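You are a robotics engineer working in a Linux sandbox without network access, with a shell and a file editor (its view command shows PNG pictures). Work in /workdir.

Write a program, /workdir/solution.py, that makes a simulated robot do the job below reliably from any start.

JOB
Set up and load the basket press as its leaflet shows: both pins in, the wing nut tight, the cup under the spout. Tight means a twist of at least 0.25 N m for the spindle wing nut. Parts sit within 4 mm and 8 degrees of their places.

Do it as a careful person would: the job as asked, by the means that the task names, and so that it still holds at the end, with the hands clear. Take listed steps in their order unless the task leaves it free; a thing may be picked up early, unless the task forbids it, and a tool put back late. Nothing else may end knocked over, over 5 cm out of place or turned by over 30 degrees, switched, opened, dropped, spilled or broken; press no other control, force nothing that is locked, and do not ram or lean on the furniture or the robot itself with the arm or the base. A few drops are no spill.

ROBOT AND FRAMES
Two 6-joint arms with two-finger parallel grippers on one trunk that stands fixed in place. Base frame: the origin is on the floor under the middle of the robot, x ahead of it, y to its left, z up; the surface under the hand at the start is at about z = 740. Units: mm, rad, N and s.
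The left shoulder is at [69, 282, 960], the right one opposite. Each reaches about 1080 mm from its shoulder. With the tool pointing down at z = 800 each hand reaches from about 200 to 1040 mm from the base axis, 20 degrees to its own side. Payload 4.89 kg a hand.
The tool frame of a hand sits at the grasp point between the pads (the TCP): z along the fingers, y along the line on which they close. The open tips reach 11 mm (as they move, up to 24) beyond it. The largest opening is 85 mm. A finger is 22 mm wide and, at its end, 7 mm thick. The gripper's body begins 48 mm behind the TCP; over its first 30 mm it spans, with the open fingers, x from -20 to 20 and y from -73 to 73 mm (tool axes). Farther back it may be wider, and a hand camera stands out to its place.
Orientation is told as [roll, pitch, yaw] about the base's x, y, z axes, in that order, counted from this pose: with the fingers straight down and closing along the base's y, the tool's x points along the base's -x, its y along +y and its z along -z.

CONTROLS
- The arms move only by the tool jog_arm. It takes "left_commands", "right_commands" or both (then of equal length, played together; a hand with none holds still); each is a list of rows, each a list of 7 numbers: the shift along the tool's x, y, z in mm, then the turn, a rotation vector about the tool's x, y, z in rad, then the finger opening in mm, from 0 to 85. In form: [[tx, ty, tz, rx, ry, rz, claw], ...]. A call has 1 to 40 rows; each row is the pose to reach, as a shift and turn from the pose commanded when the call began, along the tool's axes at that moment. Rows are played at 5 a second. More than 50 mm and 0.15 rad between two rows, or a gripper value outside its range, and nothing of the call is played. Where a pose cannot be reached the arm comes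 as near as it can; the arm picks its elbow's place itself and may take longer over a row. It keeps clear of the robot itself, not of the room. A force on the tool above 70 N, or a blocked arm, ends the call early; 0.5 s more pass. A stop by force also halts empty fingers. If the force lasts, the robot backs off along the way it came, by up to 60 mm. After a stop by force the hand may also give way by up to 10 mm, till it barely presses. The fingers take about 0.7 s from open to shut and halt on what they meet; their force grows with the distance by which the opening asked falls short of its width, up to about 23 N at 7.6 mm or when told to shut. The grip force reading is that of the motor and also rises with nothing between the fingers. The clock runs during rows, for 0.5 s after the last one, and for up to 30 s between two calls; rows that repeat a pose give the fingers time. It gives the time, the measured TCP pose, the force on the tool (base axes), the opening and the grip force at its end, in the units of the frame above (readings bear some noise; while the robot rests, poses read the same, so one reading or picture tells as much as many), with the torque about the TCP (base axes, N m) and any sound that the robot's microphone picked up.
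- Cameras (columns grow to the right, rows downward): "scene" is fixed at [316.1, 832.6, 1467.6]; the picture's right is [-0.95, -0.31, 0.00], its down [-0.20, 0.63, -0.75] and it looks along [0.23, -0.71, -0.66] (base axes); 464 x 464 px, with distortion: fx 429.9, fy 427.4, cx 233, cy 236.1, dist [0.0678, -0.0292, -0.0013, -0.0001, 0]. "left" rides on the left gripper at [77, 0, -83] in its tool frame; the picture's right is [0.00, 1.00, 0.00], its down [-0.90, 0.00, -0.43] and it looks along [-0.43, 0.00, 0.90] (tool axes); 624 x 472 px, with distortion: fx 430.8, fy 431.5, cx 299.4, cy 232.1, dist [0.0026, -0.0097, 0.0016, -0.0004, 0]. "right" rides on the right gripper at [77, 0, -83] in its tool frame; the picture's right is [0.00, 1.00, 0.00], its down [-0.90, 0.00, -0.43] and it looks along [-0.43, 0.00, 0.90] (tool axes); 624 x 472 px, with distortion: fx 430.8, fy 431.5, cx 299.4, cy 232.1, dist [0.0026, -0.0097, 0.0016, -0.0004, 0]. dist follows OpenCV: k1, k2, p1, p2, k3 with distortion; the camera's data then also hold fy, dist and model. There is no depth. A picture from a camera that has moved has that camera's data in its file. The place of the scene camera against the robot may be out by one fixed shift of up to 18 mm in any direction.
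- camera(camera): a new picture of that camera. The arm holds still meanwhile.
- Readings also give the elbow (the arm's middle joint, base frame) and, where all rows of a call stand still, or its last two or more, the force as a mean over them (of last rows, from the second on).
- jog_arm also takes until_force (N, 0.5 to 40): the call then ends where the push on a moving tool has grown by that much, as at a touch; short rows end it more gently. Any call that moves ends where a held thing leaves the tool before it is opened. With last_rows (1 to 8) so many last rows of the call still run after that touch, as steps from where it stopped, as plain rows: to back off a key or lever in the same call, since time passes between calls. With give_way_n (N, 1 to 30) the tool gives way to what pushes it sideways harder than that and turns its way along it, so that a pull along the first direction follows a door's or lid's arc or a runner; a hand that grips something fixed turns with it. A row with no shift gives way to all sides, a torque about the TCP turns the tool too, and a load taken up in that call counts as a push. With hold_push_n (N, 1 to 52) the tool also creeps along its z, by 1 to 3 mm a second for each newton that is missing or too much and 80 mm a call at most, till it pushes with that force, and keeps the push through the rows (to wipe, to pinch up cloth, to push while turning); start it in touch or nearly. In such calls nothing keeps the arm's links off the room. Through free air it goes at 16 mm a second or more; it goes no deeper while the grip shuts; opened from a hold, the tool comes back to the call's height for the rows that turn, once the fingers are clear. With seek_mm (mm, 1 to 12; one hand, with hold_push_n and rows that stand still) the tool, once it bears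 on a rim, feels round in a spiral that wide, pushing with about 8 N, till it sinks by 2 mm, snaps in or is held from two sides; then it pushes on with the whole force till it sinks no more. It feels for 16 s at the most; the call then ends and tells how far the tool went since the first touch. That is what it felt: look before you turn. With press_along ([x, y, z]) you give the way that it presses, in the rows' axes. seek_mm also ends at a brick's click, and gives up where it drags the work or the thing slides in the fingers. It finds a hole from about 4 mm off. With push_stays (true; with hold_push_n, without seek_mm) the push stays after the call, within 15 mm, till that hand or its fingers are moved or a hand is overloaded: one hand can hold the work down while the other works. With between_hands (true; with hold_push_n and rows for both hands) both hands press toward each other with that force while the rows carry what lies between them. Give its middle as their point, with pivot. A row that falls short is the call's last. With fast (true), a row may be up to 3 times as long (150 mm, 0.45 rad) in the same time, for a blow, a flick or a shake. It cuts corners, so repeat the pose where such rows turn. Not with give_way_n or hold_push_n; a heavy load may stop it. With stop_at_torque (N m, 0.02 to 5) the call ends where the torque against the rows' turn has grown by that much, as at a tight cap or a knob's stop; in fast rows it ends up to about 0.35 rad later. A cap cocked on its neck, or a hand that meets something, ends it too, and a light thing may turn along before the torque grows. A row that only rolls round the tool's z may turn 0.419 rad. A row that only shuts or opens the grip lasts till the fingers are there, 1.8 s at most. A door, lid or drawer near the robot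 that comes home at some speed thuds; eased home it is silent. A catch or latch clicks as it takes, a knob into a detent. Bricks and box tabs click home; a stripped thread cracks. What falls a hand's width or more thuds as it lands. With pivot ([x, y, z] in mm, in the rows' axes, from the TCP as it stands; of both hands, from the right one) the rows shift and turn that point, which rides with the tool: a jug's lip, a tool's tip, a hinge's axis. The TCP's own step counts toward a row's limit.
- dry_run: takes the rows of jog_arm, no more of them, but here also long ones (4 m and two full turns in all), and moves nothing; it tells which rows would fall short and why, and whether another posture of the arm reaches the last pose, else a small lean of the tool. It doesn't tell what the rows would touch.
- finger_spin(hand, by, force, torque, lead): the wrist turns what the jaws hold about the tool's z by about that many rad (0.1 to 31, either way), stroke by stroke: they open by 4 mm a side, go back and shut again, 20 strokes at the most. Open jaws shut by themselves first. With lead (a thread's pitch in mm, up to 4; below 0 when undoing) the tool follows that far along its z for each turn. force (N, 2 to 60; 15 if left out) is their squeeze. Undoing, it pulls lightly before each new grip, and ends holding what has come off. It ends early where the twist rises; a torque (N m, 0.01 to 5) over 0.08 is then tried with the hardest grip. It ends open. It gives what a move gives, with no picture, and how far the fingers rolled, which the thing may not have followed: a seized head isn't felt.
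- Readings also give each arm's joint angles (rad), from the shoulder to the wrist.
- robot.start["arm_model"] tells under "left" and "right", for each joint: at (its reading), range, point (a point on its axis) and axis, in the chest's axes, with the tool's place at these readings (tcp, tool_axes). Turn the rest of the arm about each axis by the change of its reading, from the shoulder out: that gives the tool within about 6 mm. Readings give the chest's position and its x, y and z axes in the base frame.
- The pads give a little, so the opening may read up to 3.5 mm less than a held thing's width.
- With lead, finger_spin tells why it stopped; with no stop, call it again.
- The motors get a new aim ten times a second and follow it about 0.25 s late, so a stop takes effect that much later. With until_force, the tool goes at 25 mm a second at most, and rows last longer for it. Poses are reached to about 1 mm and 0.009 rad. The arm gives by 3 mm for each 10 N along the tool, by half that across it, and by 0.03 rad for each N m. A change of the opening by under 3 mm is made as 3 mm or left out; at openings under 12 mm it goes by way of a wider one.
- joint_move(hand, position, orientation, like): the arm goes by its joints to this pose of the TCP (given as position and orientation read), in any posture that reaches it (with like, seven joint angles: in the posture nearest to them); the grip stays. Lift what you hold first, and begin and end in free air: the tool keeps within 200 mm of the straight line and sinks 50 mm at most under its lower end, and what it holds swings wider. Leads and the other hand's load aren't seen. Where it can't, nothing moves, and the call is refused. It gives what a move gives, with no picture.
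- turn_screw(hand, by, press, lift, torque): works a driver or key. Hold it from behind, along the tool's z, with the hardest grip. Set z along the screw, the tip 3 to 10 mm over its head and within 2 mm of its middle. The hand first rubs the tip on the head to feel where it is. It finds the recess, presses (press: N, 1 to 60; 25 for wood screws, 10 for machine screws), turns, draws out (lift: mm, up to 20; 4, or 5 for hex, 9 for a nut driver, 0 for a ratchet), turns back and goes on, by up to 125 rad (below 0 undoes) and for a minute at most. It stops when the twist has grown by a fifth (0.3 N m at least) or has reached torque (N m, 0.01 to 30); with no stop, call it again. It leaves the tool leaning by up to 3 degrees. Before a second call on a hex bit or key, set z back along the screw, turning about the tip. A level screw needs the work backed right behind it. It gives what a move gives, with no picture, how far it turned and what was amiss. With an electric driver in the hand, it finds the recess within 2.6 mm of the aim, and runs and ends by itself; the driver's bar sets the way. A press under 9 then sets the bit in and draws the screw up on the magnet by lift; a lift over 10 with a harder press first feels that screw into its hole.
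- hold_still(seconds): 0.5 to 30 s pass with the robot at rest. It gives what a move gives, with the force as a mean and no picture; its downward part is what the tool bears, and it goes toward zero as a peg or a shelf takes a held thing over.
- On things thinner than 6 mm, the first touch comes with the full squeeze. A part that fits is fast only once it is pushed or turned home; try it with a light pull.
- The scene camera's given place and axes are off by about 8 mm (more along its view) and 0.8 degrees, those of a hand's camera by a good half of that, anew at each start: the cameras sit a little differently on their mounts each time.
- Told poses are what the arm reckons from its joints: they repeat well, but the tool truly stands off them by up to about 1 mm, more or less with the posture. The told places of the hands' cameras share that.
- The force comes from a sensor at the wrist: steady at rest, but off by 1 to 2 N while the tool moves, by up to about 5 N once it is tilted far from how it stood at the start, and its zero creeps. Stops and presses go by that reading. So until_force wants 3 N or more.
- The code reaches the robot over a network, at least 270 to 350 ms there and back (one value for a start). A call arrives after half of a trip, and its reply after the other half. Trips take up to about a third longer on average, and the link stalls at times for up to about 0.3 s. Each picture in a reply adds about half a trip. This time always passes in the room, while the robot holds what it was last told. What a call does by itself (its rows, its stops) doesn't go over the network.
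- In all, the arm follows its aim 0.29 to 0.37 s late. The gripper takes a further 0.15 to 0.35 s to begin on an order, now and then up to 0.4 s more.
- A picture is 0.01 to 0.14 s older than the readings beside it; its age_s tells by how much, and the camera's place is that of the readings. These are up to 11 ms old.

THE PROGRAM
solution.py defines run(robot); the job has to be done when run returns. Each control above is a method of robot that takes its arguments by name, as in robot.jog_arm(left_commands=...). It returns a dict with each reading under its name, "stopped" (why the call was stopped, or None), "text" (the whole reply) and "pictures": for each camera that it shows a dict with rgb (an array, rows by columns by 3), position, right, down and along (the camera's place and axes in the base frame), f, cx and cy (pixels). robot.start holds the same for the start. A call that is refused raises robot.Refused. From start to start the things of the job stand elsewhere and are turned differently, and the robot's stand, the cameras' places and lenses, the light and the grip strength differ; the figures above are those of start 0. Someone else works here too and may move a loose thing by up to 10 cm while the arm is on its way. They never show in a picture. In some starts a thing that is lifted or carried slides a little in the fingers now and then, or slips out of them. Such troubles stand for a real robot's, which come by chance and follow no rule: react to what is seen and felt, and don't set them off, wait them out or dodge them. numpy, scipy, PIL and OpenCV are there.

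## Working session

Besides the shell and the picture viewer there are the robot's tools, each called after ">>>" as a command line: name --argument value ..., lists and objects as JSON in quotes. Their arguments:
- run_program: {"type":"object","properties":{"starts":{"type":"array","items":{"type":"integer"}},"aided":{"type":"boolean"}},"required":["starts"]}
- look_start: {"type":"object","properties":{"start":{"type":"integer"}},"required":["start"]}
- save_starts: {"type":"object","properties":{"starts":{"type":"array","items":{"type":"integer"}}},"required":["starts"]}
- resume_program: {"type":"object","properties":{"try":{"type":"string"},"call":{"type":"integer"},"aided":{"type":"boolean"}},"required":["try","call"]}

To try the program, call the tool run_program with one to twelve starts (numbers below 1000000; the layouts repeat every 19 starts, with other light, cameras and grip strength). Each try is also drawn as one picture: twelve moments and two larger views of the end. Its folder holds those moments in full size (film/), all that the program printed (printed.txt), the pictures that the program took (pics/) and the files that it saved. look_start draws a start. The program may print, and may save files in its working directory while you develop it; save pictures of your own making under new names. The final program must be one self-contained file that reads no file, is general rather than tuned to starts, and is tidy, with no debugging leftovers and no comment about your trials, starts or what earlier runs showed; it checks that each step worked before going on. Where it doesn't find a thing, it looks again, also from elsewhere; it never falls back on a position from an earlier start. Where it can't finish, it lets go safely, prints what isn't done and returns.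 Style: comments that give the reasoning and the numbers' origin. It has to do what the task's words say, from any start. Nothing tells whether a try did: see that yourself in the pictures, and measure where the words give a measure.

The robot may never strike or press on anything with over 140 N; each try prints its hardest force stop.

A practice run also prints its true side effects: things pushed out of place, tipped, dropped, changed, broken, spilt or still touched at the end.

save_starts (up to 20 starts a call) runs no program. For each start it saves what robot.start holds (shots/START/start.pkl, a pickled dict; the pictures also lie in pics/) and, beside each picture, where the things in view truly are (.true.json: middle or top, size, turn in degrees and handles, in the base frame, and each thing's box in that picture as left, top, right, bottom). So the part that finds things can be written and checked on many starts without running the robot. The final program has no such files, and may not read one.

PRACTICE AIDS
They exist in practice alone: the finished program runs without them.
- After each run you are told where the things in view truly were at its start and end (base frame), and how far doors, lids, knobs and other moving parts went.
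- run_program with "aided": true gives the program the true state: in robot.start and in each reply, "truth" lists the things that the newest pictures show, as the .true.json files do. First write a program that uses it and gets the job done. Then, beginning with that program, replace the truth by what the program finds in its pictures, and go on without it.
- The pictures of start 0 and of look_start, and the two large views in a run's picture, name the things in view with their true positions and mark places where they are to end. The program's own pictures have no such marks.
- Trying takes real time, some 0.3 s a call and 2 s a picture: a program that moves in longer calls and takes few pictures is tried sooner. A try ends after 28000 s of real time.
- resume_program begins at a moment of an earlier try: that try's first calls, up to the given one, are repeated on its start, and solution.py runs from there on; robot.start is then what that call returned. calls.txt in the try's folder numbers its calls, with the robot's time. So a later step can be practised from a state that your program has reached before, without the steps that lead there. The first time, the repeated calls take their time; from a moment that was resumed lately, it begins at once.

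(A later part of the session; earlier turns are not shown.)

```bash
cd /workdir; cat src/i_plan.py
```

```text
# --------------------------------------------------------------------------------------
# Planning: where each part goes, the ways to hold it, and the choice among them.
# --------------------------------------------------------------------------------------
HOVER = 85.0  # from this far behind a grasp, the part lies in the middle of the hand's picture
LEANS = np.radians([0, 12, -12, 24, -24, 36, -36, 48, -48])


class Grasp:
    """A way to hold a part: the tool's pose in the part's frame, and the width between the pads."""

    def __init__(self, tool, width, play, cost):
        self.tool, self.width, self.cost = tool, width, cost
        self.opening = min(WIDE, width + 2 * play)  # on the way to the part
        self.release = min(self.opening, width + 7)


def pinches(spot, axis, width, bite, cost=0.0, leans=LEANS, play=6.0, down=-UP):
    """Grasps from above that close on a spot along an axis, leaning about that axis.

    The pads' lowest corner ends bite mm under the spot; a leaning pad meets the spot near that
    corner. Spot, axis and the way down are given in the part's frame.
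    """
    frame = pose(spot)
    across = unit(np.cross(axis, down))
    frame[:3, :3] = np.c_[across, axis, np.cross(across, axis)]
    grasps = []
    for lean in leans:
        aside = 9.6 * np.sin(lean)
        depth = (bite - (11 - abs(aside)) * abs(np.sin(lean))) / np.cos(lean)
        tool = frame @ pose(turn=(0, lean, 0)) @ pose((aside, 0, depth - tip_reach(width)))
        grasps += [Grasp(tool @ flat(yaw=flip), width, play, cost + 1.5 * lean ** 2) for flip in (0, np.pi)]
    return grasps


ROUND = [level(k * np.pi / 12) for k in range(12)]
STAVE_GAPS = {k: level(k * np.pi / 10) for k in range(-4, 5)}

# The grasps with which upright parts go into the press.
# A half is held by its wall, at a gap between two staves, so that each pad lies on both.
HALF_GRASPS = [grasp for k in range(-3, 4) for bite, cost in ((12, 0), (6, 0.5))
               for grasp in pinches(56.3 * STAVE_GAPS[k] + (HALF_HEIGHT - 9) * UP, STAVE_GAPS[k],
                                    7.5, bite, cost + 0.06 * k * k, LEANS[:7], play=7)]
GRASPS = {
    BLACK_HALF: HALF_GRASPS,
    SILVER_HALF: HALF_GRASPS,
    # Bags and boards are held across, beside the notch, where the inner finger clears the spindle.
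    MASH_BAG: [grasp for y in (-26, -22, 22, 26)
               for grasp in pinches((24.5, y, BAG_HEIGHT - 12), X, 46, 9, 0.1 * (abs(y) - 22), play=8)],
    HALF_MOON: [grasp for y in (-26, -22, 22, 26) for grasp in pinches((25, y, 8), X, 48, 6, 0.1 * (abs(y) - 22))],
    PRESS_BLOCK: pinches((0, 0, 15), X, 73.4, 7) + [
        grasp for x in (-24, 0, 24) for grasp in pinches((x, 0, 16), Y, 21.4, 8, 0.3 + abs(x) / 50)],
    THRUST_PLATE: [grasp for axis in ROUND for grasp in pinches((0, 0, 16), axis, 32, 5.5)],
    WING_NUT: pinches((0, 0, 13), Y, 28.4, 8) + pinches((0, 0, 14), X, 59.2, 7, 0.5),
    # Held near the pads' edge, the cup goes under the spout with 7 mm more room for the hand.
    MUST_CUP: [grasp for axis in ROUND for grasp in pinches((0, 0, 30), axis, 47, 8)] + [
        grasp for axis in ROUND for side in (-7, 7)
        for grasp in pinches(30 * UP + side * np.cross(UP, axis), axis, 47, 10, 1.5, leans=(0.08 * np.sign(side),))],
    # A pin lies flat and has to stand: the hand's leans before and after add up to a right angle.
    BASKET_PIN: pinches((0, 0, 10), Y, 14, 5.5, down=X,
                        leans=np.radians([0, 10, -10, 20, -20, 27, -27, 34, -34, 45, -45, 54, -54])),
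}
# An easel is held in the middle of its panel's top edge, between the struts.
EASEL_GRASPS = pinches((146, 256, 0), level(-np.pi / 6), 3, 18, play=14, down=-level(np.pi / 3))

# All the lines on which a part can be pinched at all, as (spot, axis, width): for one that is
# hemmed in or has fallen over.
HALF_LINES = ([(56.3 * axis + z * UP, axis, 7.5) for axis in STAVE_GAPS.values() for z in (7, 36, 65)]
              + [(56.3 * axis + 36 * UP, UP, 71.6) for axis in STAVE_GAPS.values()])
LINES = {
    BLACK_HALF: HALF_LINES,
    SILVER_HALF: HALF_LINES,
    MASH_BAG: [((24.5, y, z), X, 48) for y in (-22, 0, 22) for z in (13, 26, 39)]
    + [((x, y, 26), UP, BAG_HEIGHT) for x, y in ((16, 0), (34, 0), (22, -25), (22, 25))],
    HALF_MOON: [((25, y, 7), level(turn), 50) for y in (-12, 0, 12) for turn in (-0.3, 0, 0.3)]
    + [((x, y, 7), UP, BOARD_HEIGHT) for x, y in ((17, 0), (40, 0), (12, -30), (12, 30))],
    PRESS_BLOCK: [((0, 0, 13), X, 73.4)] + [((x, 0, 13), axis, width) for x in (-28, 0, 28)
                                            for axis, width in ((Y, 21.4), (UP, BLOCK_HEIGHT))],
    THRUST_PLATE: [((0, 0, z), axis, width) for axis in ROUND for z, width in ((16, 32), (4.5, 67.8))]
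    + [(side * 28 * axis + 4 * UP, UP, 8.2) for axis in ROUND[::2] for side in (-1, 1)],
    WING_NUT: [((0, 0, 11), axis, 28.4) for axis in ROUND[4:9]] + [((0, 0, 14), X, 59.2), ((0, 0, 11), UP, 22)]
    + [((x, 0, 14), Y, 7.6) for x in (-27, 27)],
    MUST_CUP: [((0, 0, z), axis, width) for axis in ROUND for z, width in ((12, 44), (30, 47))] + [((0, 0, 21), UP, 41.5)],
    BASKET_PIN: [((0, 0, z), level(np.pi / 2 + turn), width) for turn in (-0.2, 0, 0.2)
                 for z, width in ((22, 14), (10, 14), (-2, 14), (-14, 5.8), (-26, 5.8))]
    + [((0, y, -7), UP, PIN_SHAFT + PIN_HEAD) for y in (-6, 0, 6)],
}


def spare_grasps(thing, table):
    """Grasps on all of a thing's lines that are level enough as it lies now."""
    down, grasps = -thing.pose[2, :3], []
    for (spot, axis, width), play in itertools.product(LINES[thing.kind], (5.5, 3.2)):
        slope = abs(down @ axis)
        # The lower finger's outer edge stays 1.3 mm over the table.
        room = apply(thing.pose, spot)[2] - table - 1.3 - (width / 2 + play + 7) * slope
        for bite in {min(room, 9.0), min(room, 4.0)}:
            if slope < 0.6 and bite > 1.5:
                grasps += pinches(spot, axis, width, bite, 0.1 * (15 - bite - play) + slope, play=play, down=down)
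    return grasps


class Place:
    """Where a part belongs, in the press's frame.

    mouth: the height from which on the part has to be well lined up.
    above: the height from which it comes straight down.
    drop: the fingers do not fit into the basket beside this part, so they let go at its rim.
    entry: the part comes down that far to the side of its place and then moves in.
    thread: the part is let go that far above its place, and then screwed down.
    """

    def __init__(self, name, kind, T, mouth, above=SPINDLE_TOP + 18, drop=False, entry=(0, 0, 0), thread=0.0):
        self.name, self.kind, self.pose, self.mouth, self.above = name, kind, T, mouth, above
        self.drop, self.entry, self.thread = drop, np.array(entry, float), thread
        self.free_turn = kind is BASKET_PIN or kind is WING_NUT or not kind.repeats
        count = 24 if self.free_turn else kind.repeats
        self.variants = [T @ flat(z=thread, yaw=2 * np.pi * k / count) for k in range(count)]
        self.thing, self.done = None, False

    def error(self, T):
        """How far the middle of a part at T is from its place (mm), and how far it is turned (rad)."""
        D, middle = inv(self.pose) @ T, self.kind.shape.middle
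        turn = 0.0 if self.free_turn else wrap(yaw_of(D), 2 * np.pi / self.kind.repeats)
        return np.linalg.norm(apply(D, middle) - middle), np.hypot(turn, tilt_of(D))


BOARD_LEVEL = FLOOR + BAG_HEIGHT
BLOCK_LEVEL = BOARD_LEVEL + BOARD_HEIGHT
PLATE_LEVEL = BLOCK_LEVEL + BLOCK_HEIGHT
NUT_LEVEL = PLATE_LEVEL + PLATE_HEIGHT
FIRST_TURN = 1.5  # the nut is turned this far onto the thread before it is let go


def leaflet():
    """The leaflet's steps in their order. The back of the press is its side away from the spout."""
    sides = (("back", 0), ("front", np.pi))
    return [
        Place("black-hooped half", BLACK_HALF, flat(z=FLOOR), FLOOR + 3),
        # The halves meet with hardly a gap, and the tray leaves 8 mm round them.
        Place("silver-hooped half", SILVER_HALF, flat(z=FLOOR, yaw=np.pi), FLOOR + 3, entry=(-4, 0, 0)),
        *(Place(f"{name} pin", BASKET_PIN, flat(0, y, FLOOR + SILVER_LUG_TOP), FLOOR + SILVER_LUG_TOP)
          for name, y in (("first", -POST_Y), ("second", POST_Y))),
        *(Place(f"{name} mash bag", MASH_BAG, flat(z=FLOOR, yaw=yaw), RIM, drop=True) for name, yaw in sides),
        *(Place(f"{name} board", HALF_MOON, flat(z=BOARD_LEVEL, yaw=yaw), RIM, drop=True) for name, yaw in sides),
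        *(Place(f"{name} block", PRESS_BLOCK, flat(0, y, BLOCK_LEVEL), RIM) for name, y in (("first", 20), ("second", -20))),
        Place("thrust plate", THRUST_PLATE, flat(z=PLATE_LEVEL), SPINDLE_TOP),
        Place("wing nut", WING_NUT, flat(z=NUT_LEVEL), SPINDLE_TOP, thread=SPINDLE_TOP - 4 - NUT_LEVEL),
        # The spout overhangs the cup's rim by 9 mm.
        Place("cup", MUST_CUP, flat(CUP_X, 0, CUP_LEVEL), CUP_LEVEL, above=82, entry=(-15, 0, 0))]


def tightness(room):
    """What a clearance costs: nothing from 8 mm on, and under 1 mm it will not do."""
    return np.inf if room < 1 else max(0.0, 8 - room) ** 2 / 16


def strain(arm, T):
    """What a posture costs: a nearly straight elbow or a wrist near its end leaves no way to correct."""
    joints = arm.kinematics.solve(T, arm.world.slack)
    if joints is None:
        return np.inf
    return 2 * max(0.0, 0.7 - joints[2]) + max(0.0, abs(joints[5]) - 2.4) + max(0.0, abs(joints[4] - np.pi / 2) - 0.7)


def slant_of(T):
    """How far the z axis of a tool or camera is from pointing straight down."""
    return np.pi - tilt_of(T)


def taking_cost(arm, thing, grasp):
    """The cost of taking a thing where it lies."""
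    tool = thing.pose @ grasp.tool
    cost = strain(arm, tool) + 2 * max(0.0, slant_of(tool @ arm.mount) - 0.5) ** 2  # steep views measure best
    cost += 2 * arm.world.failed.count(grasp)
    for T, opening, ignore in ((tool, grasp.opening, ()), (tool, grasp.width, (thing,)),
                               (tool @ flat(z=-25), grasp.opening, ()), (tool @ flat(z=-55), grasp.opening, ()),
                               (tool @ flat(z=-HOVER), WIDE, ()), (shifted(tool, 40 * UP), grasp.width, (thing,)),
                               (shifted(tool, 100 * UP), grasp.width, (thing,))):
        if cost < np.inf:
            cost += tightness(arm.room(T, opening, ignore) + 3 * (T is not tool))
    return cost


def release_pose(world, place, target, hold, width):
    """The pose at which a part is let go that lies at hold in the tool's frame."""
    if place is None or not place.drop:
        return target
    tips = apply(target @ inv(hold), gripper_balls(round(width))[:, :3])[:, 2].min()
    return shifted(target, max(0.0, world.press.pose[2, 3] + RIM + 1.5 - tips) * UP)


def giving_cost(arm, thing, grasp, target, place=None):
    """The cost of bringing a thing down to a pose, in the press or on the table."""
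    world = arm.world
    tool = release_pose(world, place, target, inv(grasp.tool), grasp.width) @ grasp.tool
    ignore = [thing]
    if place and place.drop:
        ignore += [other for other in world.things if other.place and other.kind in HALVES]
    rise = max(60.0, world.table + place.above + 2 - target[2, 3]) if place else 100.0
    cost = strain(arm, tool) + 0.03 * (tool[2, 3] - (target @ grasp.tool)[2, 3])
    stations = [shifted(tool, height * UP) for height in (0, 25, rise)]
    if place and place.kind is BASKET_PIN:
        # From some 28 degrees off the pin's axis the camera sees the point past the head, and
        # sees it shift against the hole whichever way.
        sight = unit((tool @ arm.mount)[:3, 3] - target[:3, 3])
        cost += 8 * (np.arccos(sight[2]) - 0.5) ** 2
    if place and place.entry.any():
        stations += [shifted(T, world.press.pose[:3, :3] @ place.entry) for T in stations]
    if place and place.thread:
        stations += [target @ flat(z=z, yaw=-turn) @ grasp.tool
                  for z, turn in ((0, FIRST_TURN / 2), (0, FIRST_TURN), (60, FIRST_TURN))]
    for T in stations:
        if cost < np.inf:
            cost += tightness(arm.room(T, grasp.release, ignore) + 3 * (T[2, 3] > tool[2, 3] + 1))
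    return cost


def fingertips(spots):
    """Tool poses in which the shut fingertips bear on one of these spots from above, upright or leaning."""
    return [flat(*spot, heading) @ TOOL_DOWN @ pose(turn=(0, lean, 0)) @ pose((11 * np.sign(lean), 0, -tip_reach(0)))
            for spot in spots for heading in np.arange(24) * np.pi / 12 for lean in np.arange(-7, 8) * 0.13]


def summits(thing, spots):
    """The points at which the shut fingertips would come to bear on a thing, over those spots where they would."""
    heights = thing.middle[2] + np.arange(thing.shape.radius, -thing.shape.radius, -1)
    for x, y, _ in spots:
        layers = np.array([ring(5, z) + (x, y, 0) for z in heights]).reshape(-1, 3)
        inside = thing.shape.distance(apply(inv(thing.pose), layers)) < 0.5
        if inside.reshape(len(heights), -1).any(0).all():
            yield x, y, layers[inside.argmax(), 2]


def touching_cost(arm, thing, T, motions=()):
    """The cost of coming down on a thing with the shut fingertips, and of sliding it through some motions."""
    cost = strain(arm, T)
    stations = [(shifted(T, height * UP), ()) for height in (9, 35, 70)]
    for tool, ignore in stations + [(motion @ T, [thing]) for motion in (np.eye(4), *motions)]:
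        if cost < np.inf:
            cost += tightness(arm.room(tool, 0, ignore))
    return cost


def cheapest(options, best=(np.inf, None)):
    """The (cost, choice) that costs least, of (least cost, choice, function that gives the rest)."""
    for least, choice, rest in sorted(options, key=lambda option: option[0]):
        if least < best[0]:
            best = min(best, (least + rest(), choice), key=lambda pair: pair[0])
    return best


def usable(holds, cost_of):
    """The (cost, arm, grasp) that can be done, the cheapest first."""
    costs = [(grasp.cost + cost_of(arm, grasp), arm, grasp) for arm, grasp in holds]
    return sorted((entry for entry in costs if entry[0] < np.inf), key=lambda entry: entry[0])


def easel_hold(arms, easel, goal):
    """The (arm, grasp) with which an easel is best slid to a pose, or None."""
    start, costs = easel.pose, []
    for easel.pose in (goal, start):
        costs.append([grasp.cost + taking_cost(arm, easel, grasp) for arm in arms for grasp in EASEL_GRASPS])
    costs = np.sum(costs, axis=0)
    return list(itertools.product(arms, EASEL_GRASPS))[costs.argmin()] if costs.min() < np.inf else None


def hands_apart(first, second):
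    """Whether a second hand can come to a part that the first one holds, and the first one leave."""
    stations = [(0, first.opening, 0, second.opening), (0, first.width, 0, second.width),
                (0, first.width, 25, second.opening), (0, first.width, 50, WIDE), (0, first.width, HOVER, WIDE),
                (25, first.opening, 0, second.width), (50, first.opening, 0, second.width)]
    # The fingers' points lie 5 mm apart, so less than that may already be a touch.
    return all(ball_gap(moved(first.tool @ flat(z=-back), gripper_balls(round(opening))),
                        moved(second.tool @ flat(z=-away), gripper_balls(round(other)))) > 6
               for back, opening, away, other in stations)


def meeting_pose(giver, thing, first, second):
    """A pose of the thing in the air at which both arms can hold it, or None."""
    taker = giver.other

    def rest(T):
        stations = [(giver, T @ first.tool @ flat(z=-back)) for back in (0, 60)]
        stations += [(taker, T @ second.tool @ flat(z=-back)) for back in (0, HOVER)]
        if min(arm.room(tool, WIDE, [thing]) for arm, tool in stations) < 20:
            return np.inf
        joints = [arm.kinematics.solve(tool) for arm, tool in stations]
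        near = min(ball_gap(np.vstack(giver.kinematics.balls(joints[0])), taker.body(joints[2])),
                   ball_gap(np.vstack(taker.kinematics.balls(joints[2])), giver.body(joints[0])))
        return 0.0 if near > 25 else np.inf

    rng = np.random.default_rng(2)
    poses = [pose(rng.uniform((420, -200, 180), (700, 200, 400)) + giver.world.table * UP, turn)
             for turn in Rotation.random(1500, 3).as_rotvec()]
    return cheapest((strain(giver, T @ first.tool) + strain(taker, T @ second.tool) + slant_of(T @ second.tool) / 4,
                     T, functools.partial(rest, T)) for T in poses)[1]


class Plans:
    """The ways to get a thing to a place or nearer to it. Each gives its (cost, details)."""

    def __init__(self, arms, thing, place, spots):
        self.arms, self.thing, self.place, self.spots = arms, thing, place, spots
        self.world = arms[0].world
        self.targets = [self.world.press.pose @ variant for variant in place.variants]
        self.holds = list(itertools.product(arms, GRASPS[thing.kind]))

    def takings(self):
        spare = itertools.product(self.arms, spare_grasps(self.thing, self.world.table))
        return usable([*self.holds, *spare], lambda arm, grasp: taking_cost(arm, self.thing, grasp))

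    def givings(self):
        return usable(self.holds, lambda arm, grasp: min(giving_cost(arm, self.thing, grasp, T, self.place)
                                                         for T in self.targets))

    def onward_cost(self, T, options):
        """What the cheapest of some (cost, arm, grasp) would cost if the thing lay at T."""
        start, self.thing.pose = self.thing.pose, T
        cost = cheapest((cost, arm, functools.partial(taking_cost, arm, self.thing, grasp))
                        for cost, arm, grasp in options)[0]
        self.thing.pose = start
        return cost

    def direct(self):
        """In one go: (arm, grasp, target, place)."""
        thing, place, best = self.thing, self.place, (np.inf, None)
        for arm, grasp in sorted(self.holds, key=lambda hold: hold[1].cost):
            if grasp.cost < best[0]:
                cost = grasp.cost + taking_cost(arm, thing, grasp)
                best = cheapest(((cost, (arm, grasp, T, place), functools.partial(giving_cost, arm, thing, grasp, T, place))
                                 for T in self.targets), best)
        return best

    def way_round(self):
        """Lay it down upright where a direct move can follow: (arm, grasp, spot)."""
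        firsts = [entry for entry in self.takings if slant_of(self.thing.kind.rest @ entry[2].tool) < 1.0]
        best = (np.inf, None)
        for T in self.spots if firsts and self.givings else ():
            cost, details = cheapest((cost, (arm, grasp, T), functools.partial(giving_cost, arm, self.thing, grasp, T))
                                     for cost, arm, grasp in firsts)
            if cost + self.givings[0][0] < best[0]:
                best = min(best, (cost + self.onward_cost(T, self.givings), details), key=lambda pair: pair[0])
            if best[0] < firsts[0][0] + self.givings[0][0] + 1.5:
                break
        return best[0] + 0.5, best[1]

    def hand_over(self):
        """Set a fallen part upright by passing it to the other hand: (arm, grasp, other's grasp, pose)."""
        kind = self.thing.kind
        seconds = sorted((grasp for grasp in GRASPS[kind] if slant_of(kind.rest @ grasp.tool) < 0.5),
                         key=lambda grasp: grasp.cost)
        for cost, arm, first in [] if kind.upright(self.thing.pose) else self.takings[:60]:
            for second in itertools.islice((grasp for grasp in seconds if hands_apart(first, grasp)), 2):
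                T = meeting_pose(arm, self.thing, first, second)
                if T is not None:
                    return cost + 6, (arm, first, second, T)
        return np.inf, None

    def drag(self):
        """Slide a part under the shut fingertips: (arm, touch, motion).

        An upright one goes to where it can be grasped. A fallen one goes into the open, where
        it no longer leans on anything.
        """
        thing, world = self.thing, self.world
        fallen = not thing.kind.upright(thing.pose)
        if not fallen and apply(thing.pose, thing.shape.corners)[:, 2].max() > world.table + 30:  # it would tip over
            return np.inf, None
        spots = thing.middle + [(0, 0, 0), *(30 * level(k * np.pi / 6) for k in range(12))]
        starts = [(touching_cost(arm, thing, T) + slant_of(T), arm, T)
                  for T in fingertips(summits(thing, spots)) for arm in self.arms]
        starts = [(cost, arm, T) for cost, arm, T in starts if cost < np.inf and arm.room(T @ flat(z=-HOVER), WIDE) > 3]
        holds = [(grasp.cost, arm, grasp) for arm, grasp in self.holds]
        margin = min(8, world.clearance(moved(thing.pose, thing.balls()), [thing]) - 1)
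        for distance, heading in itertools.product((40, 80, 120, 160, 200), np.arange(24) * np.pi / 12):
            way = [pose(share * level(heading)) for share in range(10, distance + 1, 10)]
            swept = [moved(motion @ thing.pose, thing.balls()) for motion in way]
            if (starts and world.clearance(np.vstack(swept), [thing]) > margin
                    and world.floor_plan.bare_room(np.vstack(swept[3:])).min() > 0):
                if world.clearance(swept[-1], [thing]) > 25 if fallen else self.onward_cost(way[-1] @ thing.pose, holds) < 3:
                    cost, details = cheapest((least, (arm, inv(thing.pose) @ T, way[-1]),
                                              functools.partial(touching_cost, arm, thing, T, way[1::2]))
                                             for least, arm, T in starts)
                    if details:
                        return cost + 8, details
        return np.inf, None

    def make_way(self):
        """Slide an easel aside that keeps the arms from the thing: (easel, its new pose)."""
        world, options = self.world, []
        holds = [(grasp.cost, arm, grasp) for arm, grasp in self.holds]

        def rest(easel, goal):
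            start, easel.pose = easel.pose, goal
            cost = self.onward_cost(self.thing.pose, holds)
            easel.pose = start
            return cost if cost < 4 and easel_hold(self.arms, easel, goal) else np.inf

        for easel in [thing for thing in world.things if thing.shape is EASEL and thing not in world.failed]:
            for x, y, turn in itertools.product((-100, -60, 0, 60, 100), (-70, 0, 70), (-0.3, 0, 0.3)):
                way = steps(easel.pose, easel.pose @ inv(EASEL_REST) @ flat(x, y, yaw=turn) @ EASEL_REST, 15)
                swept = np.vstack([moved(T, easel.balls()) for T in way])
                # Close round the easel, the floor plan shows only its shade.
                beyond = (swept[:, 2] < world.table + 30) & (EASEL.distance(apply(inv(easel.pose), swept[:, :3])) > 30)
                if world.clearance(swept, [easel]) > 8 and (world.floor_plan.bare_room(swept[beyond]) > 0).all():
                    options.append((10 + np.hypot(x, y) / 100 + abs(turn), (easel, way[-1]),
                                    functools.partial(rest, easel, way[-1])))
        return cheapest(options)
```

```bash
cd /workdir; cat src/a_geom.py src/b_shape.py src/c_kit.py
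```

```text
import contextlib
import copy
import functools
import heapq
import itertools

import cv2
import numpy as np
from scipy import ndimage
from scipy.spatial.distance import cdist
from scipy.spatial.transform import Rotation

# --------------------------------------------------------------------------------------
# Poses: 4 x 4 matrices, mm and rad.
# --------------------------------------------------------------------------------------
X, Y, UP = np.eye(3)
TOOL_DOWN = np.diag([-1.0, 1.0, -1.0, 1.0])  # the tool's axes at roll = pitch = yaw = 0


def pose(position=(0, 0, 0), turn=(0, 0, 0)):
    """A pose from a position and a rotation vector."""
    T = np.eye(4)
    T[:3, :3] = cv2.Rodrigues(np.array(turn, float))[0]
    T[:3, 3] = position
    return T


def flat(x=0.0, y=0.0, z=0.0, yaw=0.0):
    """An upright pose."""
    return pose((x, y, z), (0, 0, yaw))


def about(point, turn):
    """The pose that turns about a point."""
    return pose(point, turn) @ pose(-np.array(point))


def inv(T):
    out = np.eye(4)
    out[:3, :3] = T[:3, :3].T
    out[:3, 3] = -T[:3, :3].T @ T[:3, 3]
    return out


def apply(T, points):
    return np.asarray(points, float) @ T[:3, :3].T + T[:3, 3]


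def shifted(T, by):
    """The pose moved along the base's axes."""
    out = T.copy()
    out[:3, 3] += by
    return out


def turn_of(T):
    return Rotation.from_matrix(T[:3, :3]).as_rotvec()


def twist_of(T):
    return np.r_[T[:3, 3], turn_of(T)]


def yaw_of(T):
    return np.arctan2(T[1, 0] - T[0, 1], T[0, 0] + T[1, 1])


def tilt_of(T):
    return np.arccos(np.clip(T[2, 2], -1, 1))


def wrap(angle, period=2 * np.pi):
    return (angle + period / 2) % period - period / 2


def unit(v):
    v = np.asarray(v, float)
    return v / np.maximum(np.linalg.norm(v, axis=-1, keepdims=True), 1e-9)


def level(heading):
    return np.array([np.cos(heading), np.sin(heading), 0])


def gap(A, B):
    """Distance and angle between two poses."""
    D = inv(A) @ B
    return np.linalg.norm(D[:3, 3]), np.linalg.norm(turn_of(D))


def between(A, B, share):
    """The pose part of the way from A to B: straight line, steady turn."""
    D = inv(A) @ B
    return A @ pose(D[:3, 3] * share, turn_of(D) * share)


def steps(A, B, step):
    """Poses from A on to B, at most step mm and 0.12 rad apart."""
    distance, angle = gap(A, B)
    count = int(max(distance / step, angle / 0.12)) + 1
    return [between(A, B, (k + 1) / count) for k in range(count)]


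# --------------------------------------------------------------------------------------
# Shapes: every thing is a few upright solids, which give both its edges and its bulk.
# --------------------------------------------------------------------------------------
def arc(radius, start, end, centre=(0, 0), count=12):
    angles = np.linspace(start, end, count)
    return np.c_[np.cos(angles), np.sin(angles)] * radius + centre


def disc(radius, x=0.0, y=0.0):
    count = int(np.clip(1.5 * radius, 20, 72))
    return arc(radius, 0, 2 * np.pi, (x, y), count + 1)[:-1]


def box(x0, x1, y0, y1):
    return np.array([(x0, y0), (x1, y0), (x1, y1), (x0, y1)], float)


def turned(outline, angle):
    c, s = np.cos(angle), np.sin(angle)
    return outline @ np.array([[c, s], [-s, c]])


def inset(outline, by):
    """The outline with every side moved inward."""
    along = unit(np.roll(outline, -1, 0) - outline)
    before = np.roll(along, 1, 0)
    corner = (along + before) / (1 + (along * before).sum(1))[:, None]
    return outline + by * corner[:, ::-1] * (-1, 1)


def batches(items, size):
    """A long list in pieces, so that the arrays that are made from it stay small."""
    return [items[k:k + size] for k in range(0, len(items), size)]


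class Solid:
    """An outline (counter-clockwise) drawn upward through levels, perhaps with a hole.

    A level is a height, or a height and how far the outline is drawn in there.
    edges names the edges that show in a picture: t(op), b(ottom), s(ides).
    """

    def __init__(self, outline, *levels, hole=None, edges="tbs"):
        self.outline, self.hole, self.edges = outline, hole, edges
        self.levels = [z if isinstance(z, tuple) else (z, 0.0) for z in levels]
        self.corners = np.array([(*xy, z) for z, by in self.levels for xy in inset(outline, by)])

    def edge_rows(self, step):
        """Per edge point: place, direction, and the normals of the two faces that meet there."""
        rows = []

        def add(starts, ends, face_a, face_b):
            for a, b, first, second in zip(starts, ends, face_a, face_b):
                count = max(1, int(np.linalg.norm(b - a) / step + 0.37))
                for share in (np.arange(count) + 0.5) / count:
                    rows.append((*(a + share * (b - a)), *unit(b - a), *first, *second))

        for loop in (self.outline, self.hole):
            if loop is None:
                continue
            outer = loop is self.outline
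            rings = [np.c_[inset(loop, by) if outer else loop[::-1], np.full(len(loop), z)]
                     for z, by in self.levels]
            cap = np.tile(UP, (len(loop), 1))
            faces = [unit(np.cross(np.roll(low, -1, 0) - low, high - low))
                     for low, high in zip(rings, rings[1:])]
            for k, (ring, below, above) in enumerate(zip(rings, [-cap] + faces, faces + [cap])):
                place = "b" if k == 0 else "t" if k == len(faces) else "s"
                if place in self.edges and (outer or place == "t"):
                    add(ring, np.roll(ring, -1, 0), below, above)
            if outer and "s" in self.edges:
                for low, high, face in zip(rings, rings[1:], faces):
                    add(low, high, face, np.roll(face, 1, 0))
        return rows


class Shape:
    """step: between edge points. cell, pad: the grain of the distance maps, and their reach."""

    def __init__(self, *solids, step=2.0, cell=0.5, pad=30.0, by_hue=False):
        self.solids, self.cell, self.by_hue = solids, cell, by_hue
        rows = np.array([row for solid in solids for row in solid.edge_rows(step)]).reshape(-1, 12)
        self.points, self.along, self.face_a, self.face_b = np.split(rows, 4, axis=1)
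        self.corners = np.vstack([solid.corners for solid in solids])
        self.sharp = (self.face_a * self.face_b).sum(1) < 0.6  # faces over 53 degrees apart

        # The bulk: one slab between each two levels, as a map of distances to its outline.
        slabs = [(inset(s.outline, max(a[1], b[1])), s.hole, a[0], b[0])
                 for s in solids for a, b in zip(s.levels, s.levels[1:])]
        self.bottoms, self.tops = np.array([slab[2:] for slab in slabs], float).T
        self.low, self.high = self.corners.min(0), self.corners.max(0)
        self.middle = (self.low + self.high) / 2
        self.radius = np.linalg.norm(self.high - self.low) / 2
        self.origin = self.low[:2] - pad
        size = np.ceil((self.high[:2] + pad - self.origin) / cell).astype(int)
        self.maps = np.empty((*size, len(slabs)), np.float16)
        for k, (outline, hole, _, _) in enumerate(slabs):
            mask = np.zeros(size[::-1], np.uint8)
            for loop, value in ((outline, 1), (hole, 0)):
                if loop is not None:
                    cells = np.round((loop - self.origin) / cell * 16).astype(np.int32)
                    cv2.fillPoly(mask, [cells], value, shift=4)
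            outside, inside = (cv2.distanceTransform(m, cv2.DIST_L2, cv2.DIST_MASK_PRECISE)
                               for m in (1 - mask, mask))
            self.maps[..., k] = (outside - np.maximum(inside - 1, 0)).T * cell
        # For sight lines: a bit per slab, by place and by height. The slabs are shrunk a
        # little so that an edge does not hide itself.
        bits = np.uint16(1 << np.arange(len(slabs)))
        heights = np.arange(self.low[2], self.high[2] + cell, cell)[:, None]
        self.place_bits = (self.maps < -0.5 * cell) @ bits
        self.height_bits = ((heights >= self.bottoms) & (heights <= self.tops)) @ bits
        self.height_bits[[0, -1]] = 0

    def grounded(self, T):
        """The pose moved up or down till the shape stands on z = 0."""
        return shifted(T, -apply(T, self.corners)[:, 2].min() * UP)

    def distance(self, points):
        """Distance of points (in the shape's frame) from the bulk; below 0 inside."""
        cells = np.round((points[:, :2] - self.origin) / self.cell).astype(int)
        held = np.clip(cells, 0, np.array(self.maps.shape[:2]) - 1)
        side = self.maps[held[:, 0], held[:, 1]] + np.hypot(*(cells - held).T)[:, None] * self.cell
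        height = np.maximum(self.bottoms - points[:, 2:], points[:, 2:] - self.tops)
        outside = np.hypot(np.maximum(side, 0), np.maximum(height, 0))
        return (outside + np.minimum(np.maximum(side, height), 0)).min(1)

    def hides(self, points, eye):
        """Which points the bulk hides from the eye (all in the shape's frame)."""
        length = np.linalg.norm(eye - points, axis=1)
        way = unit(eye - points) + 1e-9
        near, far = (self.low - points) / way, (self.high - points) / way
        enter = np.maximum(np.minimum(near, far).max(1), 2 * self.cell)
        leave = np.minimum(np.maximum(near, far).min(1), length)
        hidden = enter < leave
        for some in batches(np.flatnonzero(hidden), 500):
            first, last = enter[some, None], leave[some, None]
            along = np.minimum(first + np.arange(0, (last - first).max(), 2 * self.cell), last)
            samples = points[some, None] + way[some, None] * along[..., None]
            x, y, z = np.moveaxis((samples - (*self.origin, self.low[2])) / self.cell + 0.5, -1, 0).astype(int)
            hidden[some] = (self.place_bits[x, y] & self.height_bits.take(z, mode="clip")).any(1)
        return hidden

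    def seen_from(self, eye):
        """Indices of the edge points that show: creases, and the outlines of round faces."""
        way = eye - self.points
        a, b = (way * self.face_a).sum(1) > 0, (way * self.face_b).sum(1) > 0
        index = np.flatnonzero(np.where(self.sharp, a | b, a != b))
        return index[~self.hides(self.points[index], eye)]


# --------------------------------------------------------------------------------------
# The kit, in mm. The sizes were measured by fitting these shapes to close pictures.
# The press's frame lies on the table under the spindle, with x away from the spout.
# --------------------------------------------------------------------------------------
TABLE = 740.0  # the table's height in the base frame, as the task gives it
BASE_TOP, FLOOR, POST_TOP, SPINDLE_TOP = 6.0, 65.5, 111.5, 196.0
POST_Y, CUP_X, CUP_LEVEL = 77.0, -116.6, 8.0
HALF_HEIGHT, BAG_HEIGHT, BOARD_HEIGHT, BLOCK_HEIGHT, PLATE_HEIGHT = 72.0, 52.0, 14.0, 26.0, 22.0
BLACK_LUG_TOP, SILVER_LUG_TOP = 53.5, 61.0
PIN_SHAFT, PIN_HEAD = 32.0, 17.5
RIM = FLOOR + HALF_HEIGHT

PRESS = Shape(
    Solid(box(-146.4, 92.3, -104, 104), 0, BASE_TOP, edges="t"),
    *(Solid(disc(5.4, x, y), BASE_TOP, 11, edges="t") for x in (-135.9, 80.2) for y in (-93, 93)),
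    Solid(disc(27.7, -116.9), BASE_TOP, 7.4, hole=disc(24.2, -116.9), edges="t"),
    Solid(np.vstack([arc(72, -2.93, 2.93, count=68), arc(68.9, 2.93, -2.93, count=68)]),
          FLOOR, 74.6, edges="t"),
    Solid(disc(72), FLOOR - 3, FLOOR, edges=""),
    Solid(box(-101.6, -68, -14.6, 14.6), FLOOR - 3, 72, edges="t"),
    *(Solid(disc(7.5, 0, y), BASE_TOP, POST_TOP, hole=disc(3.35, 0, y), edges="ts")
      for y in (-POST_Y, POST_Y)),
    Solid(disc(6.9), FLOOR, SPINDLE_TOP - 4, (SPINDLE_TOP + 0.3, 1.8), edges="ts"),
    step=3.0)


def basket_half(lug_top):
    """Ten staves, two hoops, two lugs; x runs from the basket's axis to the middle stave gap."""
    staves = [Solid(turned(box(53.6, 58.9, -6.55, 6.55), (k - 4.5) * np.pi / 10), 0, 71.6, edges="ts")
              for k in range(10)]
    hoop = np.vstack([arc(60.3, -1.53, 1.53, count=40), arc(58.6, 1.53, -1.53, count=40)])
    lugs = [Solid(disc(8.1, 0, y), lug_top - 6.7, lug_top, hole=disc(3.45, 0, y), edges="tb")
            for y in (-POST_Y, POST_Y)]
    return Shape(*staves, Solid(hoop, 10.4, 24.4, edges="tb"), Solid(hoop, 47.3, 61.3, edges="tb"), *lugs)


def mirrored(half_outline):
    """A whole outline from its half with y >= 0."""
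    upper = np.array(half_outline, float)
    return np.vstack([upper[:-1], upper[:0:-1] * (1, -1)])


# The cloth shines grey toward its outline, so that only the hue shows where a bag ends.
BAG = Shape(Solid(
    mirrored([(50, 0), (49.2, 8.3), (47, 16.8), (43.4, 24.8), (38, 32.2), (31.3, 39), (23.2, 44.1), (15.4, 46.6),
              (8.7, 46.8), (4.3, 43.4), (2.1, 37.1), (1.2, 28), (0.7, 19), (1.4, 12.8), (4.4, 7.7), (7.4, 3.7),
              (8.4, 0)]),
    (0, 8), (3, 4), (9, 0.9), 22, (41, 0.6), (46.5, 2.6), (50, 5.3), (BAG_HEIGHT, 8)), step=3.0, by_hue=True)
BOARD = Shape(Solid(np.vstack([arc(50.2, -1.553, 1.553, count=40), arc(8.6, 1.466, -1.466, count=10)]),
                    0, BOARD_HEIGHT))
BLOCK = Shape(Solid(box(-36.2, 36.2, -10.4, 10.4), 0.3, BLOCK_HEIGHT - 0.3))
PLATE = Shape(Solid(disc(33.9), 0, 8.2, hole=disc(7.9), edges="tb"),
              Solid(disc(16), 8.2, PLATE_HEIGHT, hole=disc(7.9)))
NUT = Shape(Solid(disc(14.2), 0, 22, hole=disc(7.4)),
            Solid(box(13.3, 29.6, -3.8, 3.8), 4.7, 22.8), Solid(box(-29.6, -13.3, -3.8, 3.8), 4.7, 22.8))
CUP = Shape(Solid(disc(24), (0, 2.8), (14, 1.9), (28, 0.9), 41.5, hole=disc(22.5)))
PIN = Shape(Solid(disc(6.9), 0.3, PIN_HEAD - 0.8, (PIN_HEAD - 0.2, 0.45)),
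            Solid(disc(2.9), (-PIN_SHAFT, 1.5), 5 - PIN_SHAFT, 0, edges="bs"), step=1.5, cell=0.25)
PIN_BLOCK = Shape(Solid(box(-45, 0, -18, 18), 0, 22, hole=disc(3.8, -25), edges="t"),
                  Solid(box(0, 45, -18, 18), 0, 22, hole=disc(3.8, 25), edges="t"))
# A leaflet's easel, drawn lying on its side: a panel that leans back by 30 degrees, a foot
# plate, and the room between them, where its struts stand.
EASEL = Shape(Solid(np.array([(0, 0), (3, 0), (152, 264), (150, 265)], float), -210, 210),
              Solid(box(0, 193, 0, 2), -210, 210),
              Solid(np.array([(3, 0), (193, 0), (156, 225), (130, 225)], float), -195, 195, edges=""),
              step=8, cell=1.0, pad=120.0)
```

```bash
cd /workdir; cat src/d_vision.py; cat /tmp/v2.py; cat /tmp/s1.py; cat /tmp/n1.py; cat dev/ed.py
```

```text
# --------------------------------------------------------------------------------------
# Seeing: a shape's pose is fitted to the edges in pictures.
# --------------------------------------------------------------------------------------
EDGE_FLOOR = 4.0  # grey levels per pixel: a weaker slope is grain or a soft shadow
HUE_WEIGHTS = (50, 0, 150)  # turn a tint into about as many grey levels


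def tint(colour):
    """Brightness, redness and blueness as logarithms, so that light and cast only add to them."""
    red, green, blue = np.moveaxis(np.log(np.maximum(colour, 0) + 8.0), -1, 0)
    return np.stack([(red + green + blue) / 3, red - green, blue - green], -1)


class Lens:
    """What a hand's told poses are off by, and how its camera sees the table.

    offset: how the camera truly sits on its mount. zeros: what each joint's reading is off by.
    """

    def __init__(self):
        self.offset, self.zeros, self.wood = np.eye(4), np.zeros(6), np.zeros(3)

    def correction(self, screws):
        """From told to true poses, in a posture whose joints move the hand by these screws."""
        twist = screws @ self.zeros
        return pose(twist[:3], twist[3:])


class View:
    """A picture, its camera, and the robot's own parts that stand in it."""
    SHADES = 64  # per grey level: many views are kept, and so they fit into 16 bits

    def __init__(self, picture, lens, screws, blockers=()):
        self.lens, self.screws, self.blockers = lens, screws, list(blockers)
        self.news = 1.0  # or per pixel, how far it differs from an older view
        self.shades = np.int16(cv2.GaussianBlur(np.float32(picture["rgb"]) * self.SHADES, (0, 0), 0.7))
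        self.size = np.array(self.shades.shape[1::-1])
        self.focal = np.array([picture["f"], picture.get("fy", picture["f"])], float)
        self.centre = np.array([picture["cx"], picture["cy"]], float)
        self.bend = np.array(picture.get("dist", np.zeros(5)), float)
        u, _, vt = np.linalg.svd(np.array([picture[axis] for axis in ("right", "down", "along")], float).T)
        self.told = np.eye(4)
        self.told[:3, :3], self.told[:3, 3] = u @ vt, picture["position"]

    @property
    def image(self):
        return np.float32(self.shades) / self.SHADES

    @property
    def pose(self):
        return self.lens.correction(self.screws) @ self.told @ self.lens.offset

    @property
    def eye(self):
        return self.pose[:3, 3]

    def coarser(self, times):
        """This view with pixels that are so many times as wide."""
        view = copy.copy(self)
        view.shades = cv2.resize(self.shades, None, fx=1 / times, fy=1 / times, interpolation=cv2.INTER_AREA)
        view.size = np.array(view.shades.shape[1::-1])
        view.focal, view.centre = self.focal / times, (self.centre + 0.5) / times - 0.5
        return view

    def project(self, points):
        local = apply(inv(self.pose), points)
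        depth = np.maximum(local[..., 2], 1e-3)
        x, y = local[..., 0] / depth, local[..., 1] / depth
        r2 = np.minimum(x * x + y * y, 1.5)  # the lens model folds back far outside the picture
        k1, k2, p1, p2, k3 = self.bend
        radial = 1 + r2 * (k1 + r2 * (k2 + r2 * k3))
        inside = r2 < 1.5
        bent = np.stack([x * radial + inside * (2 * p1 * x * y + p2 * (r2 + 2 * x * x)),
                         y * radial + inside * (p1 * (r2 + 2 * y * y) + 2 * p2 * x * y)], -1)
        return bent * self.focal + self.centre

    def on_plane(self, pixels, z):
        """Where the sight lines of pixels come down to the height z."""
        xy = (pixels - self.centre) / self.focal
        r2 = (xy ** 2).sum(-1, keepdims=True)  # a hand's lens bends so little that it is undone to first order
        way = np.insert(xy / (1 + r2 * (self.bend[0] + r2 * self.bend[1])), 2, 1, axis=-1) @ self.pose[:3, :3].T
        return self.eye + way * ((z - self.eye[2]) / np.minimum(way[..., 2], -0.05))[..., None]

    def frames(self, pixels, border=3):
        return ((pixels > border) & (pixels < self.size - 1 - border)).all(-1)

    def shows(self, points, others=()):
        """Which points lie in the picture and behind none of the (shape, pose) pairs."""
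        shown = self.frames(self.project(points))
        for shape, T in self.blockers + list(others):
            if shown.any():
                back = inv(T)
                shown[shown] = ~shape.hides(apply(back, points[shown]), apply(back, self.eye))
        return shown

    def open_pixels(self, others=()):
        """A mask of the picture without its border, the fingers and the given (shape, pose) pairs."""
        mask = np.pad(np.ones(self.size[::-1] - 2, np.uint8), 1)
        for shape, T in self.blockers + list(others):
            for solid in shape.solids:
                corners = apply(T, solid.corners[::len(solid.corners) // 150 + 1])
                rods = np.linspace(corners[:, None], corners[None], 5).reshape(-1, 3)
                ahead = rods[apply(inv(self.pose), rods)[:, 2] > 10]
                if len(ahead):
                    pixels = np.clip(self.project(ahead), -2e4, 2e4).astype(np.int32)
                    cv2.fillConvexPoly(mask, cv2.convexHull(pixels), 0)
        return cv2.erode(mask, np.ones((7, 7), np.uint8))

    def tints(self, points):
        """The tints at rows of points, against the table's."""
        return tint(self.sample(self.project(points))) - self.lens.wood

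    def sample(self, pixels):
        shades = cv2.remap(self.shades, np.float32(pixels), None, cv2.INTER_CUBIC, borderMode=cv2.BORDER_REPLICATE)
        return np.float32(shades) / self.SHADES


class Edges:
    """A shape's edge points in one view, with the picture's slope across each of them."""
    STEP = 0.5  # pixels

    def __init__(self, view, shape, T, reach, others=()):
        index = shape.seen_from(apply(inv(T), view.eye))
        index = index[::len(index) // 900 + 1]
        points = apply(T, shape.points[index])
        pixels = view.project(points)
        along = view.project(points + shape.along[index] @ T[:3, :3].T) - pixels
        camera = view.pose
        local = apply(inv(camera), points)
        scale = view.focal[0] / np.maximum(local[:, 2], 1)
        # An edge that points at the camera says nothing.
        keep = view.shows(points, others) & (np.linalg.norm(along, axis=1) > 0.2 * scale)
        self.points, self.count = points[keep], int(keep.sum())
        pixels, along, local = pixels[keep], unit(along[keep]), local[keep]
        across = along[:, ::-1] * (1, -1)
        # How many pixels the edge moves across itself for 1 mm along each base axis.
        lean = -(across * local[:, :2]).sum(1) / local[:, 2]
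        self.pull = np.c_[across, lean] @ camera[:3, :3].T * scale[keep, None]
        self.offsets = np.arange(-reach, reach + self.STEP / 2, self.STEP)
        self.slope = np.zeros((self.count, len(self.offsets)))
        if self.count:
            spots = np.arange(-reach - self.STEP, reach + 1.5 * self.STEP, self.STEP)
            line = pixels[:, None] + across[:, None] * spots[:, None]
            colours = sum(view.sample(line + k * along[:, None]) for k in (-1, 0, 1)) / 3
            if shape.by_hue:
                colours = tint(colours) * HUE_WEIGHTS
            self.slope = np.linalg.norm(colours[:, 2:] - colours[:, :-2], axis=2)
        self.peaks = np.zeros(self.slope.shape, bool)
        middle = self.slope[:, 1:-1]
        self.peaks[:, 1:-1] = (middle >= self.slope[:, :-2]) & (middle > self.slope[:, 2:]) & (middle > EDGE_FLOOR)
        self.strength = self.peaks * self.slope ** 2 / (self.slope ** 2 + (2.5 * EDGE_FLOOR) ** 2)

    def jacobian(self, frame):
        """Pixels across each edge per shift and turn of the shape along the axes of a frame."""
        return np.hstack([self.pull @ frame[:3, :3],
                          np.cross(self.points - frame[:3, 3], self.pull) @ frame[:3, :3]])

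    def nearest(self, width):
        """Offset (pixels) and strength of the likeliest edge at each point."""
        best = (self.strength * np.exp(-0.5 * (self.offsets / width) ** 2)).argmax(1)
        k, rows = np.clip(best, 1, len(self.offsets) - 2), np.arange(self.count)
        a, b, c = (self.slope[rows, k + i] for i in (-1, 0, 1))
        fine = np.clip(0.5 * (a - c) / np.minimum(a - 2 * b + c, -1e-6), -1, 1)
        return self.offsets[k] + fine * self.STEP, self.strength[rows, best]


def nudged(T, frame, twist):
    """The pose shifted and turned along the axes of a frame."""
    return frame @ pose(twist[:3], twist[3:]) @ inv(frame) @ T


def robust_solve(jacobian, offsets, weights, width, spread, drift=0.0):
    """Least squares that ignores offsets far over width; spread and drift are the prior."""
    step = np.zeros(jacobian.shape[1])
    for _ in range(6):
        # Neighbouring points share their errors, so each counts a quarter.
        w = 0.25 * weights / (1 + ((offsets - jacobian @ step) / width) ** 2) ** 2
        step = np.linalg.solve(jacobian.T @ (jacobian * w[:, None]) + np.diag(spread ** -2.0),
                               jacobian.T @ (w * offsets) - drift / spread ** 2)
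    return step


def coarse_search(edges, frame, spread):
    """The twist within about two spreads that lays most of the shape on edges."""
    jacobian = np.vstack([e.jacobian(frame) for e in edges])
    strength = np.vstack([e.strength for e in edges])
    thin = len(jacobian) // 400 + 1
    jacobian, strength = jacobian[::thin], strength[::thin]
    rng, rows = np.random.default_rng(0), np.arange(len(jacobian))
    tries = np.zeros((1, 6))
    for scatter, blur in ((1.0, 2.5), (0.4, 2.0), (0.2, 1.3), (0.08, 0.9)):
        soft = ndimage.gaussian_filter1d(strength, blur / Edges.STEP, axis=1, mode="constant")
        soft = np.minimum(soft * 2.5 * blur / Edges.STEP, 1)
        soft[:, [0, -1]] = 0
        tries = np.vstack([tries, tries[rng.integers(len(tries), size=2000)]
                           + rng.normal(size=(2000, 6)) * spread * scatter])
        cells = np.rint((tries @ jacobian.T - edges[0].offsets[0]) / Edges.STEP).astype(int)
        scores = soft[rows, np.clip(cells, 0, soft.shape[1] - 1)].mean(1)
        tries = tries[np.argsort(0.002 * ((tries / spread) ** 2).sum(1) - scores)[:25]]
    return tries[0]


def fit(shape, guess, views, spread, others=(), axes=None):
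    """The shape's pose near a guess, and the share of its edges that the pictures bear out.

    spread: how far off the guess may be (3 x mm, 3 x rad) along the axes of the pose
    `axes`, or else along the base's axes through the shape's middle.
    """
    spread = np.array(spread, float)
    frame = pose(apply(guess, shape.middle)) if axes is None else axes
    if shape.by_hue:  # hue is grainy and cloth is lumpy: a pixel need not be finer than 0.9 mm
        views = [view.coarser(max(1.0, 0.9 * view.focal[0] / np.linalg.norm(view.eye - frame[:3, 3]))) for view in views]
    edges = [Edges(view, shape, guess, 1, others) for view in views]
    views = [view for view, e in zip(views, edges) if e.count >= 12]
    if not views:
        return guess, 0.0
    swing = np.concatenate([np.linalg.norm(e.jacobian(frame) * spread, axis=1) for e in edges if e.count])
    reach = float(np.clip(np.ceil(2.5 * np.percentile(swing, 80)), 4, 45))
    twist = coarse_search([Edges(view, shape, guess, reach, others) for view in views], frame, spread)
    for reach in (4, 3, 2.5, 2.5):
        edges = [Edges(view, shape, nudged(guess, frame, twist), reach, others) for view in views]
        offsets, weights = np.hstack([e.nearest(reach / 2) for e in edges])
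        twist = twist + robust_solve(np.vstack([e.jacobian(frame) for e in edges]), offsets, weights,
                                     reach / 2.5, spread, twist)
    support = (weights * np.exp(-0.5 * offsets ** 2)).sum() / max(len(offsets), 12)
    return nudged(guess, frame, twist), float(support)


def calibrate(press, views, doubts):
    """Fit the press's pose and each hand's errors together; returns the pose and its support.

    Each view is first matched on its own, as far as doubt mm away. That finds the right edges
    even while the camera is still far off.
    """
    lenses = list(dict.fromkeys(view.lens for view in views))
    # The press stands level on the table. A camera is off by some 5 mm and half a degree, and
    # a joint by the 1.5 mrad that make a millimetre at the tool.
    spread = np.array([50, 50, 0.3, 1e-5, 1e-5, 1] + ([5, 5, 8] + [0.01] * 3 + [0.0015] * 6) * len(lenses))
    for doubt in doubts:
        frame, blocks, found = pose(apply(press, PRESS.middle)), [], []
        for view in views:
            seen = fit(PRESS, press, [view], [doubt] * 3 + [doubt / 600] * 3)[0] if doubt else press
            edges, slip = Edges(view, PRESS, seen, 2.5), inv(frame) @ seen @ inv(press) @ frame
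            block = np.zeros((edges.count, len(spread)))
            block[:, :6] = edges.jacobian(frame)
            column = 6 + 12 * lenses.index(view.lens)
            block[:, column:column + 12] = -np.c_[edges.jacobian(view.pose), edges.jacobian(np.eye(4)) @ view.screws]
            offsets, weights = edges.nearest(1.25)
            blocks.append(block)
            found.append((offsets + block[:, :6] @ twist_of(slip), weights * np.exp(-0.5 * offsets ** 2)))
        offsets, weights = np.hstack(found)
        drift = np.concatenate([(0, 0, press[2, 3] - TABLE, 0, 0, 0)]
                               + [np.r_[twist_of(lens.offset), lens.zeros] for lens in lenses])
        step = robust_solve(np.vstack(blocks), offsets, weights, 1.5 + 1.5 * doubt, spread, drift)
        press = nudged(press, frame, step[:6])
        for lens, change in zip(lenses, step[6:].reshape(-1, 12)):
            lens.offset, lens.zeros = lens.offset @ pose(change[:3], change[3:6]), lens.zeros + change[6:]
    return press, float(weights.sum() / max(len(weights), 12))


_s=open("/workdir/dev/t15.py").read(); exec(_s[:_s.rindex("if __na"+"me__")])
V,arms,P,s=run_views('036_start210')
job=real_job('036_start210',3); w=job.world
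print([(t.kind.name if t.kind else 'E' if t.shape is EASEL else 'P', t.pose[:3,3].round()) for t in w.things])
by={v.call:v for v in V}
def pinT(mid,yaw): return flat(*mid,yaw)@pose(turn=(0,np.pi/2,0))@flat(z=-PIN.middle[2])
for calls,mid in (((341,343),(605.09,-398.45,747.12)),):
    vs=[by[c] for c in calls]
    yaw=np.arctan2(-401.14+398.45,611.24-605.09)
    T=pinT(mid,yaw); print(T[:3,3])
    axes=flat(*mid,yaw_of(T@inv(BASKET_PIN.rest)))
    ims=[]
    for oth in ([],w.bulk()):
      for spread in ((3,3,1,1e-5,0.08,0.1),(1,1,.5,1e-5,0.03,0.03)):
        U,sup=fit(PIN,T,vs,spread,oth,axes); print(len(oth),spread,apply(U,PIN.middle),sup,[Edges(v,PIN,U,1,oth).count for v in vs])
        for v in vs:
            p=v.project(np.array([mid]))[0]; x,y=np.rint(p*4).astype(int)
            ims.append(draw(v,[(PIN,U)],4)[y-170:y+170,x-170:x+170])
tile(ims,4)
import glob,re,numpy as np,collections
rows=[]
for f in sorted(glob.glob('/workdir/runs/0*/trace.txt')):
    L=open(f).read().split('\n')
    for a,b in zip(L,L[1:]):
        m=re.match(r'\[(\d+) \d+s\] fit (.*?) (\d)v sup ([\d.]+) moved \[(.*?)\]',a)
        n=re.match(r'\[(\d+) \d+s\] see_again \[(.*?)\] ERR \[(.*?)\]',b)
        if m and n and int(m[3])<=2:
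            e=np.array(n[3].split(),float); rows.append((f.split('/')[3],int(m[1]),m[2],int(m[3]),float(m[4]),e,np.array(m[5].split(),float)))
by=collections.defaultdict(list)
for r in rows: by[r[2]].append(r)
for k,R in by.items():
    E=np.array([np.linalg.norm(r[5][:2]-(.4,.7)) for r in R]); print(k,len(R),'med %.1f'%np.median(E),'>2.2:',((E>2.2)&(E<30)).sum())
    for r,e in zip(R,E):
        if 2.2<e<30: print('    ',r[0],r[1],r[3],r[4],r[5],r[6])
_s=open("/workdir/dev/t15.py").read(); exec(_s[:_s.rindex("if __na"+"me__")])
def ng_job(run,name):
    S=pickle.load(open(f'/workdir/runs/{run}/{name}.pkl','rb'))
    s=pickle.load(open('/workdir/shots/0/start.pkl','rb')); s.update(S['start'])
    return job_of(dict(state=S,start=s,plan=S['plan']))
job=ng_job('036_start208','nograsp223'); w=job.world
for t in w.things: print(t.kind.name if t.kind else 'E' if t.shape is EASEL else 'P', t.middle.round(), round(np.degrees(yaw_of(t.pose@inv(EASEL_REST if t.shape is EASEL else np.eye(4))))), t.place and t.place.name)
t=[t for t in w.things if t.kind is BASKET_PIN and not t.place][0]
print(t.pose, [ (o.kind.name if o.kind else 'x', o.shape.distance(apply(inv(o.pose)@t.pose,t.balls()[:,:3])).min().round(1)) for o in w.things if o is not t])
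pl=Plans(job.arms,t,job.places[3],job.free_spots(t,t.kind.rest))
print(len(pl.takings))
spots = t.middle + [(0, 0, 0), *(30 * level(k * np.pi / 6) for k in range(12))]
print(list(summits(t,spots)))
for way in (Plans.drag,Plans.make_way):
    t0=time.time(); print(way.__name__,way(pl),time.time()-t0)
def sub(p,a,b,n=1):
    p=p if '/' in p else [f for f in __import__('glob').glob(f'/workdir/src/{p}_*.py')][0]
    s=open(p).read(); assert a in s,(p,a); open(p,'w').write(s.replace(a,b,n))
def span(p,a,z,b):
    """replace from the start of a up to (not including) z"""
    p=p if '/' in p else [f for f in __import__('glob').glob(f'/workdir/src/{p}_*.py')][0]
    s=open(p).read(); i=s.index(a); j=s.index(z,i+1) if z else len(s); open(p,'w').write(s[:i]+b+s[j:])
```

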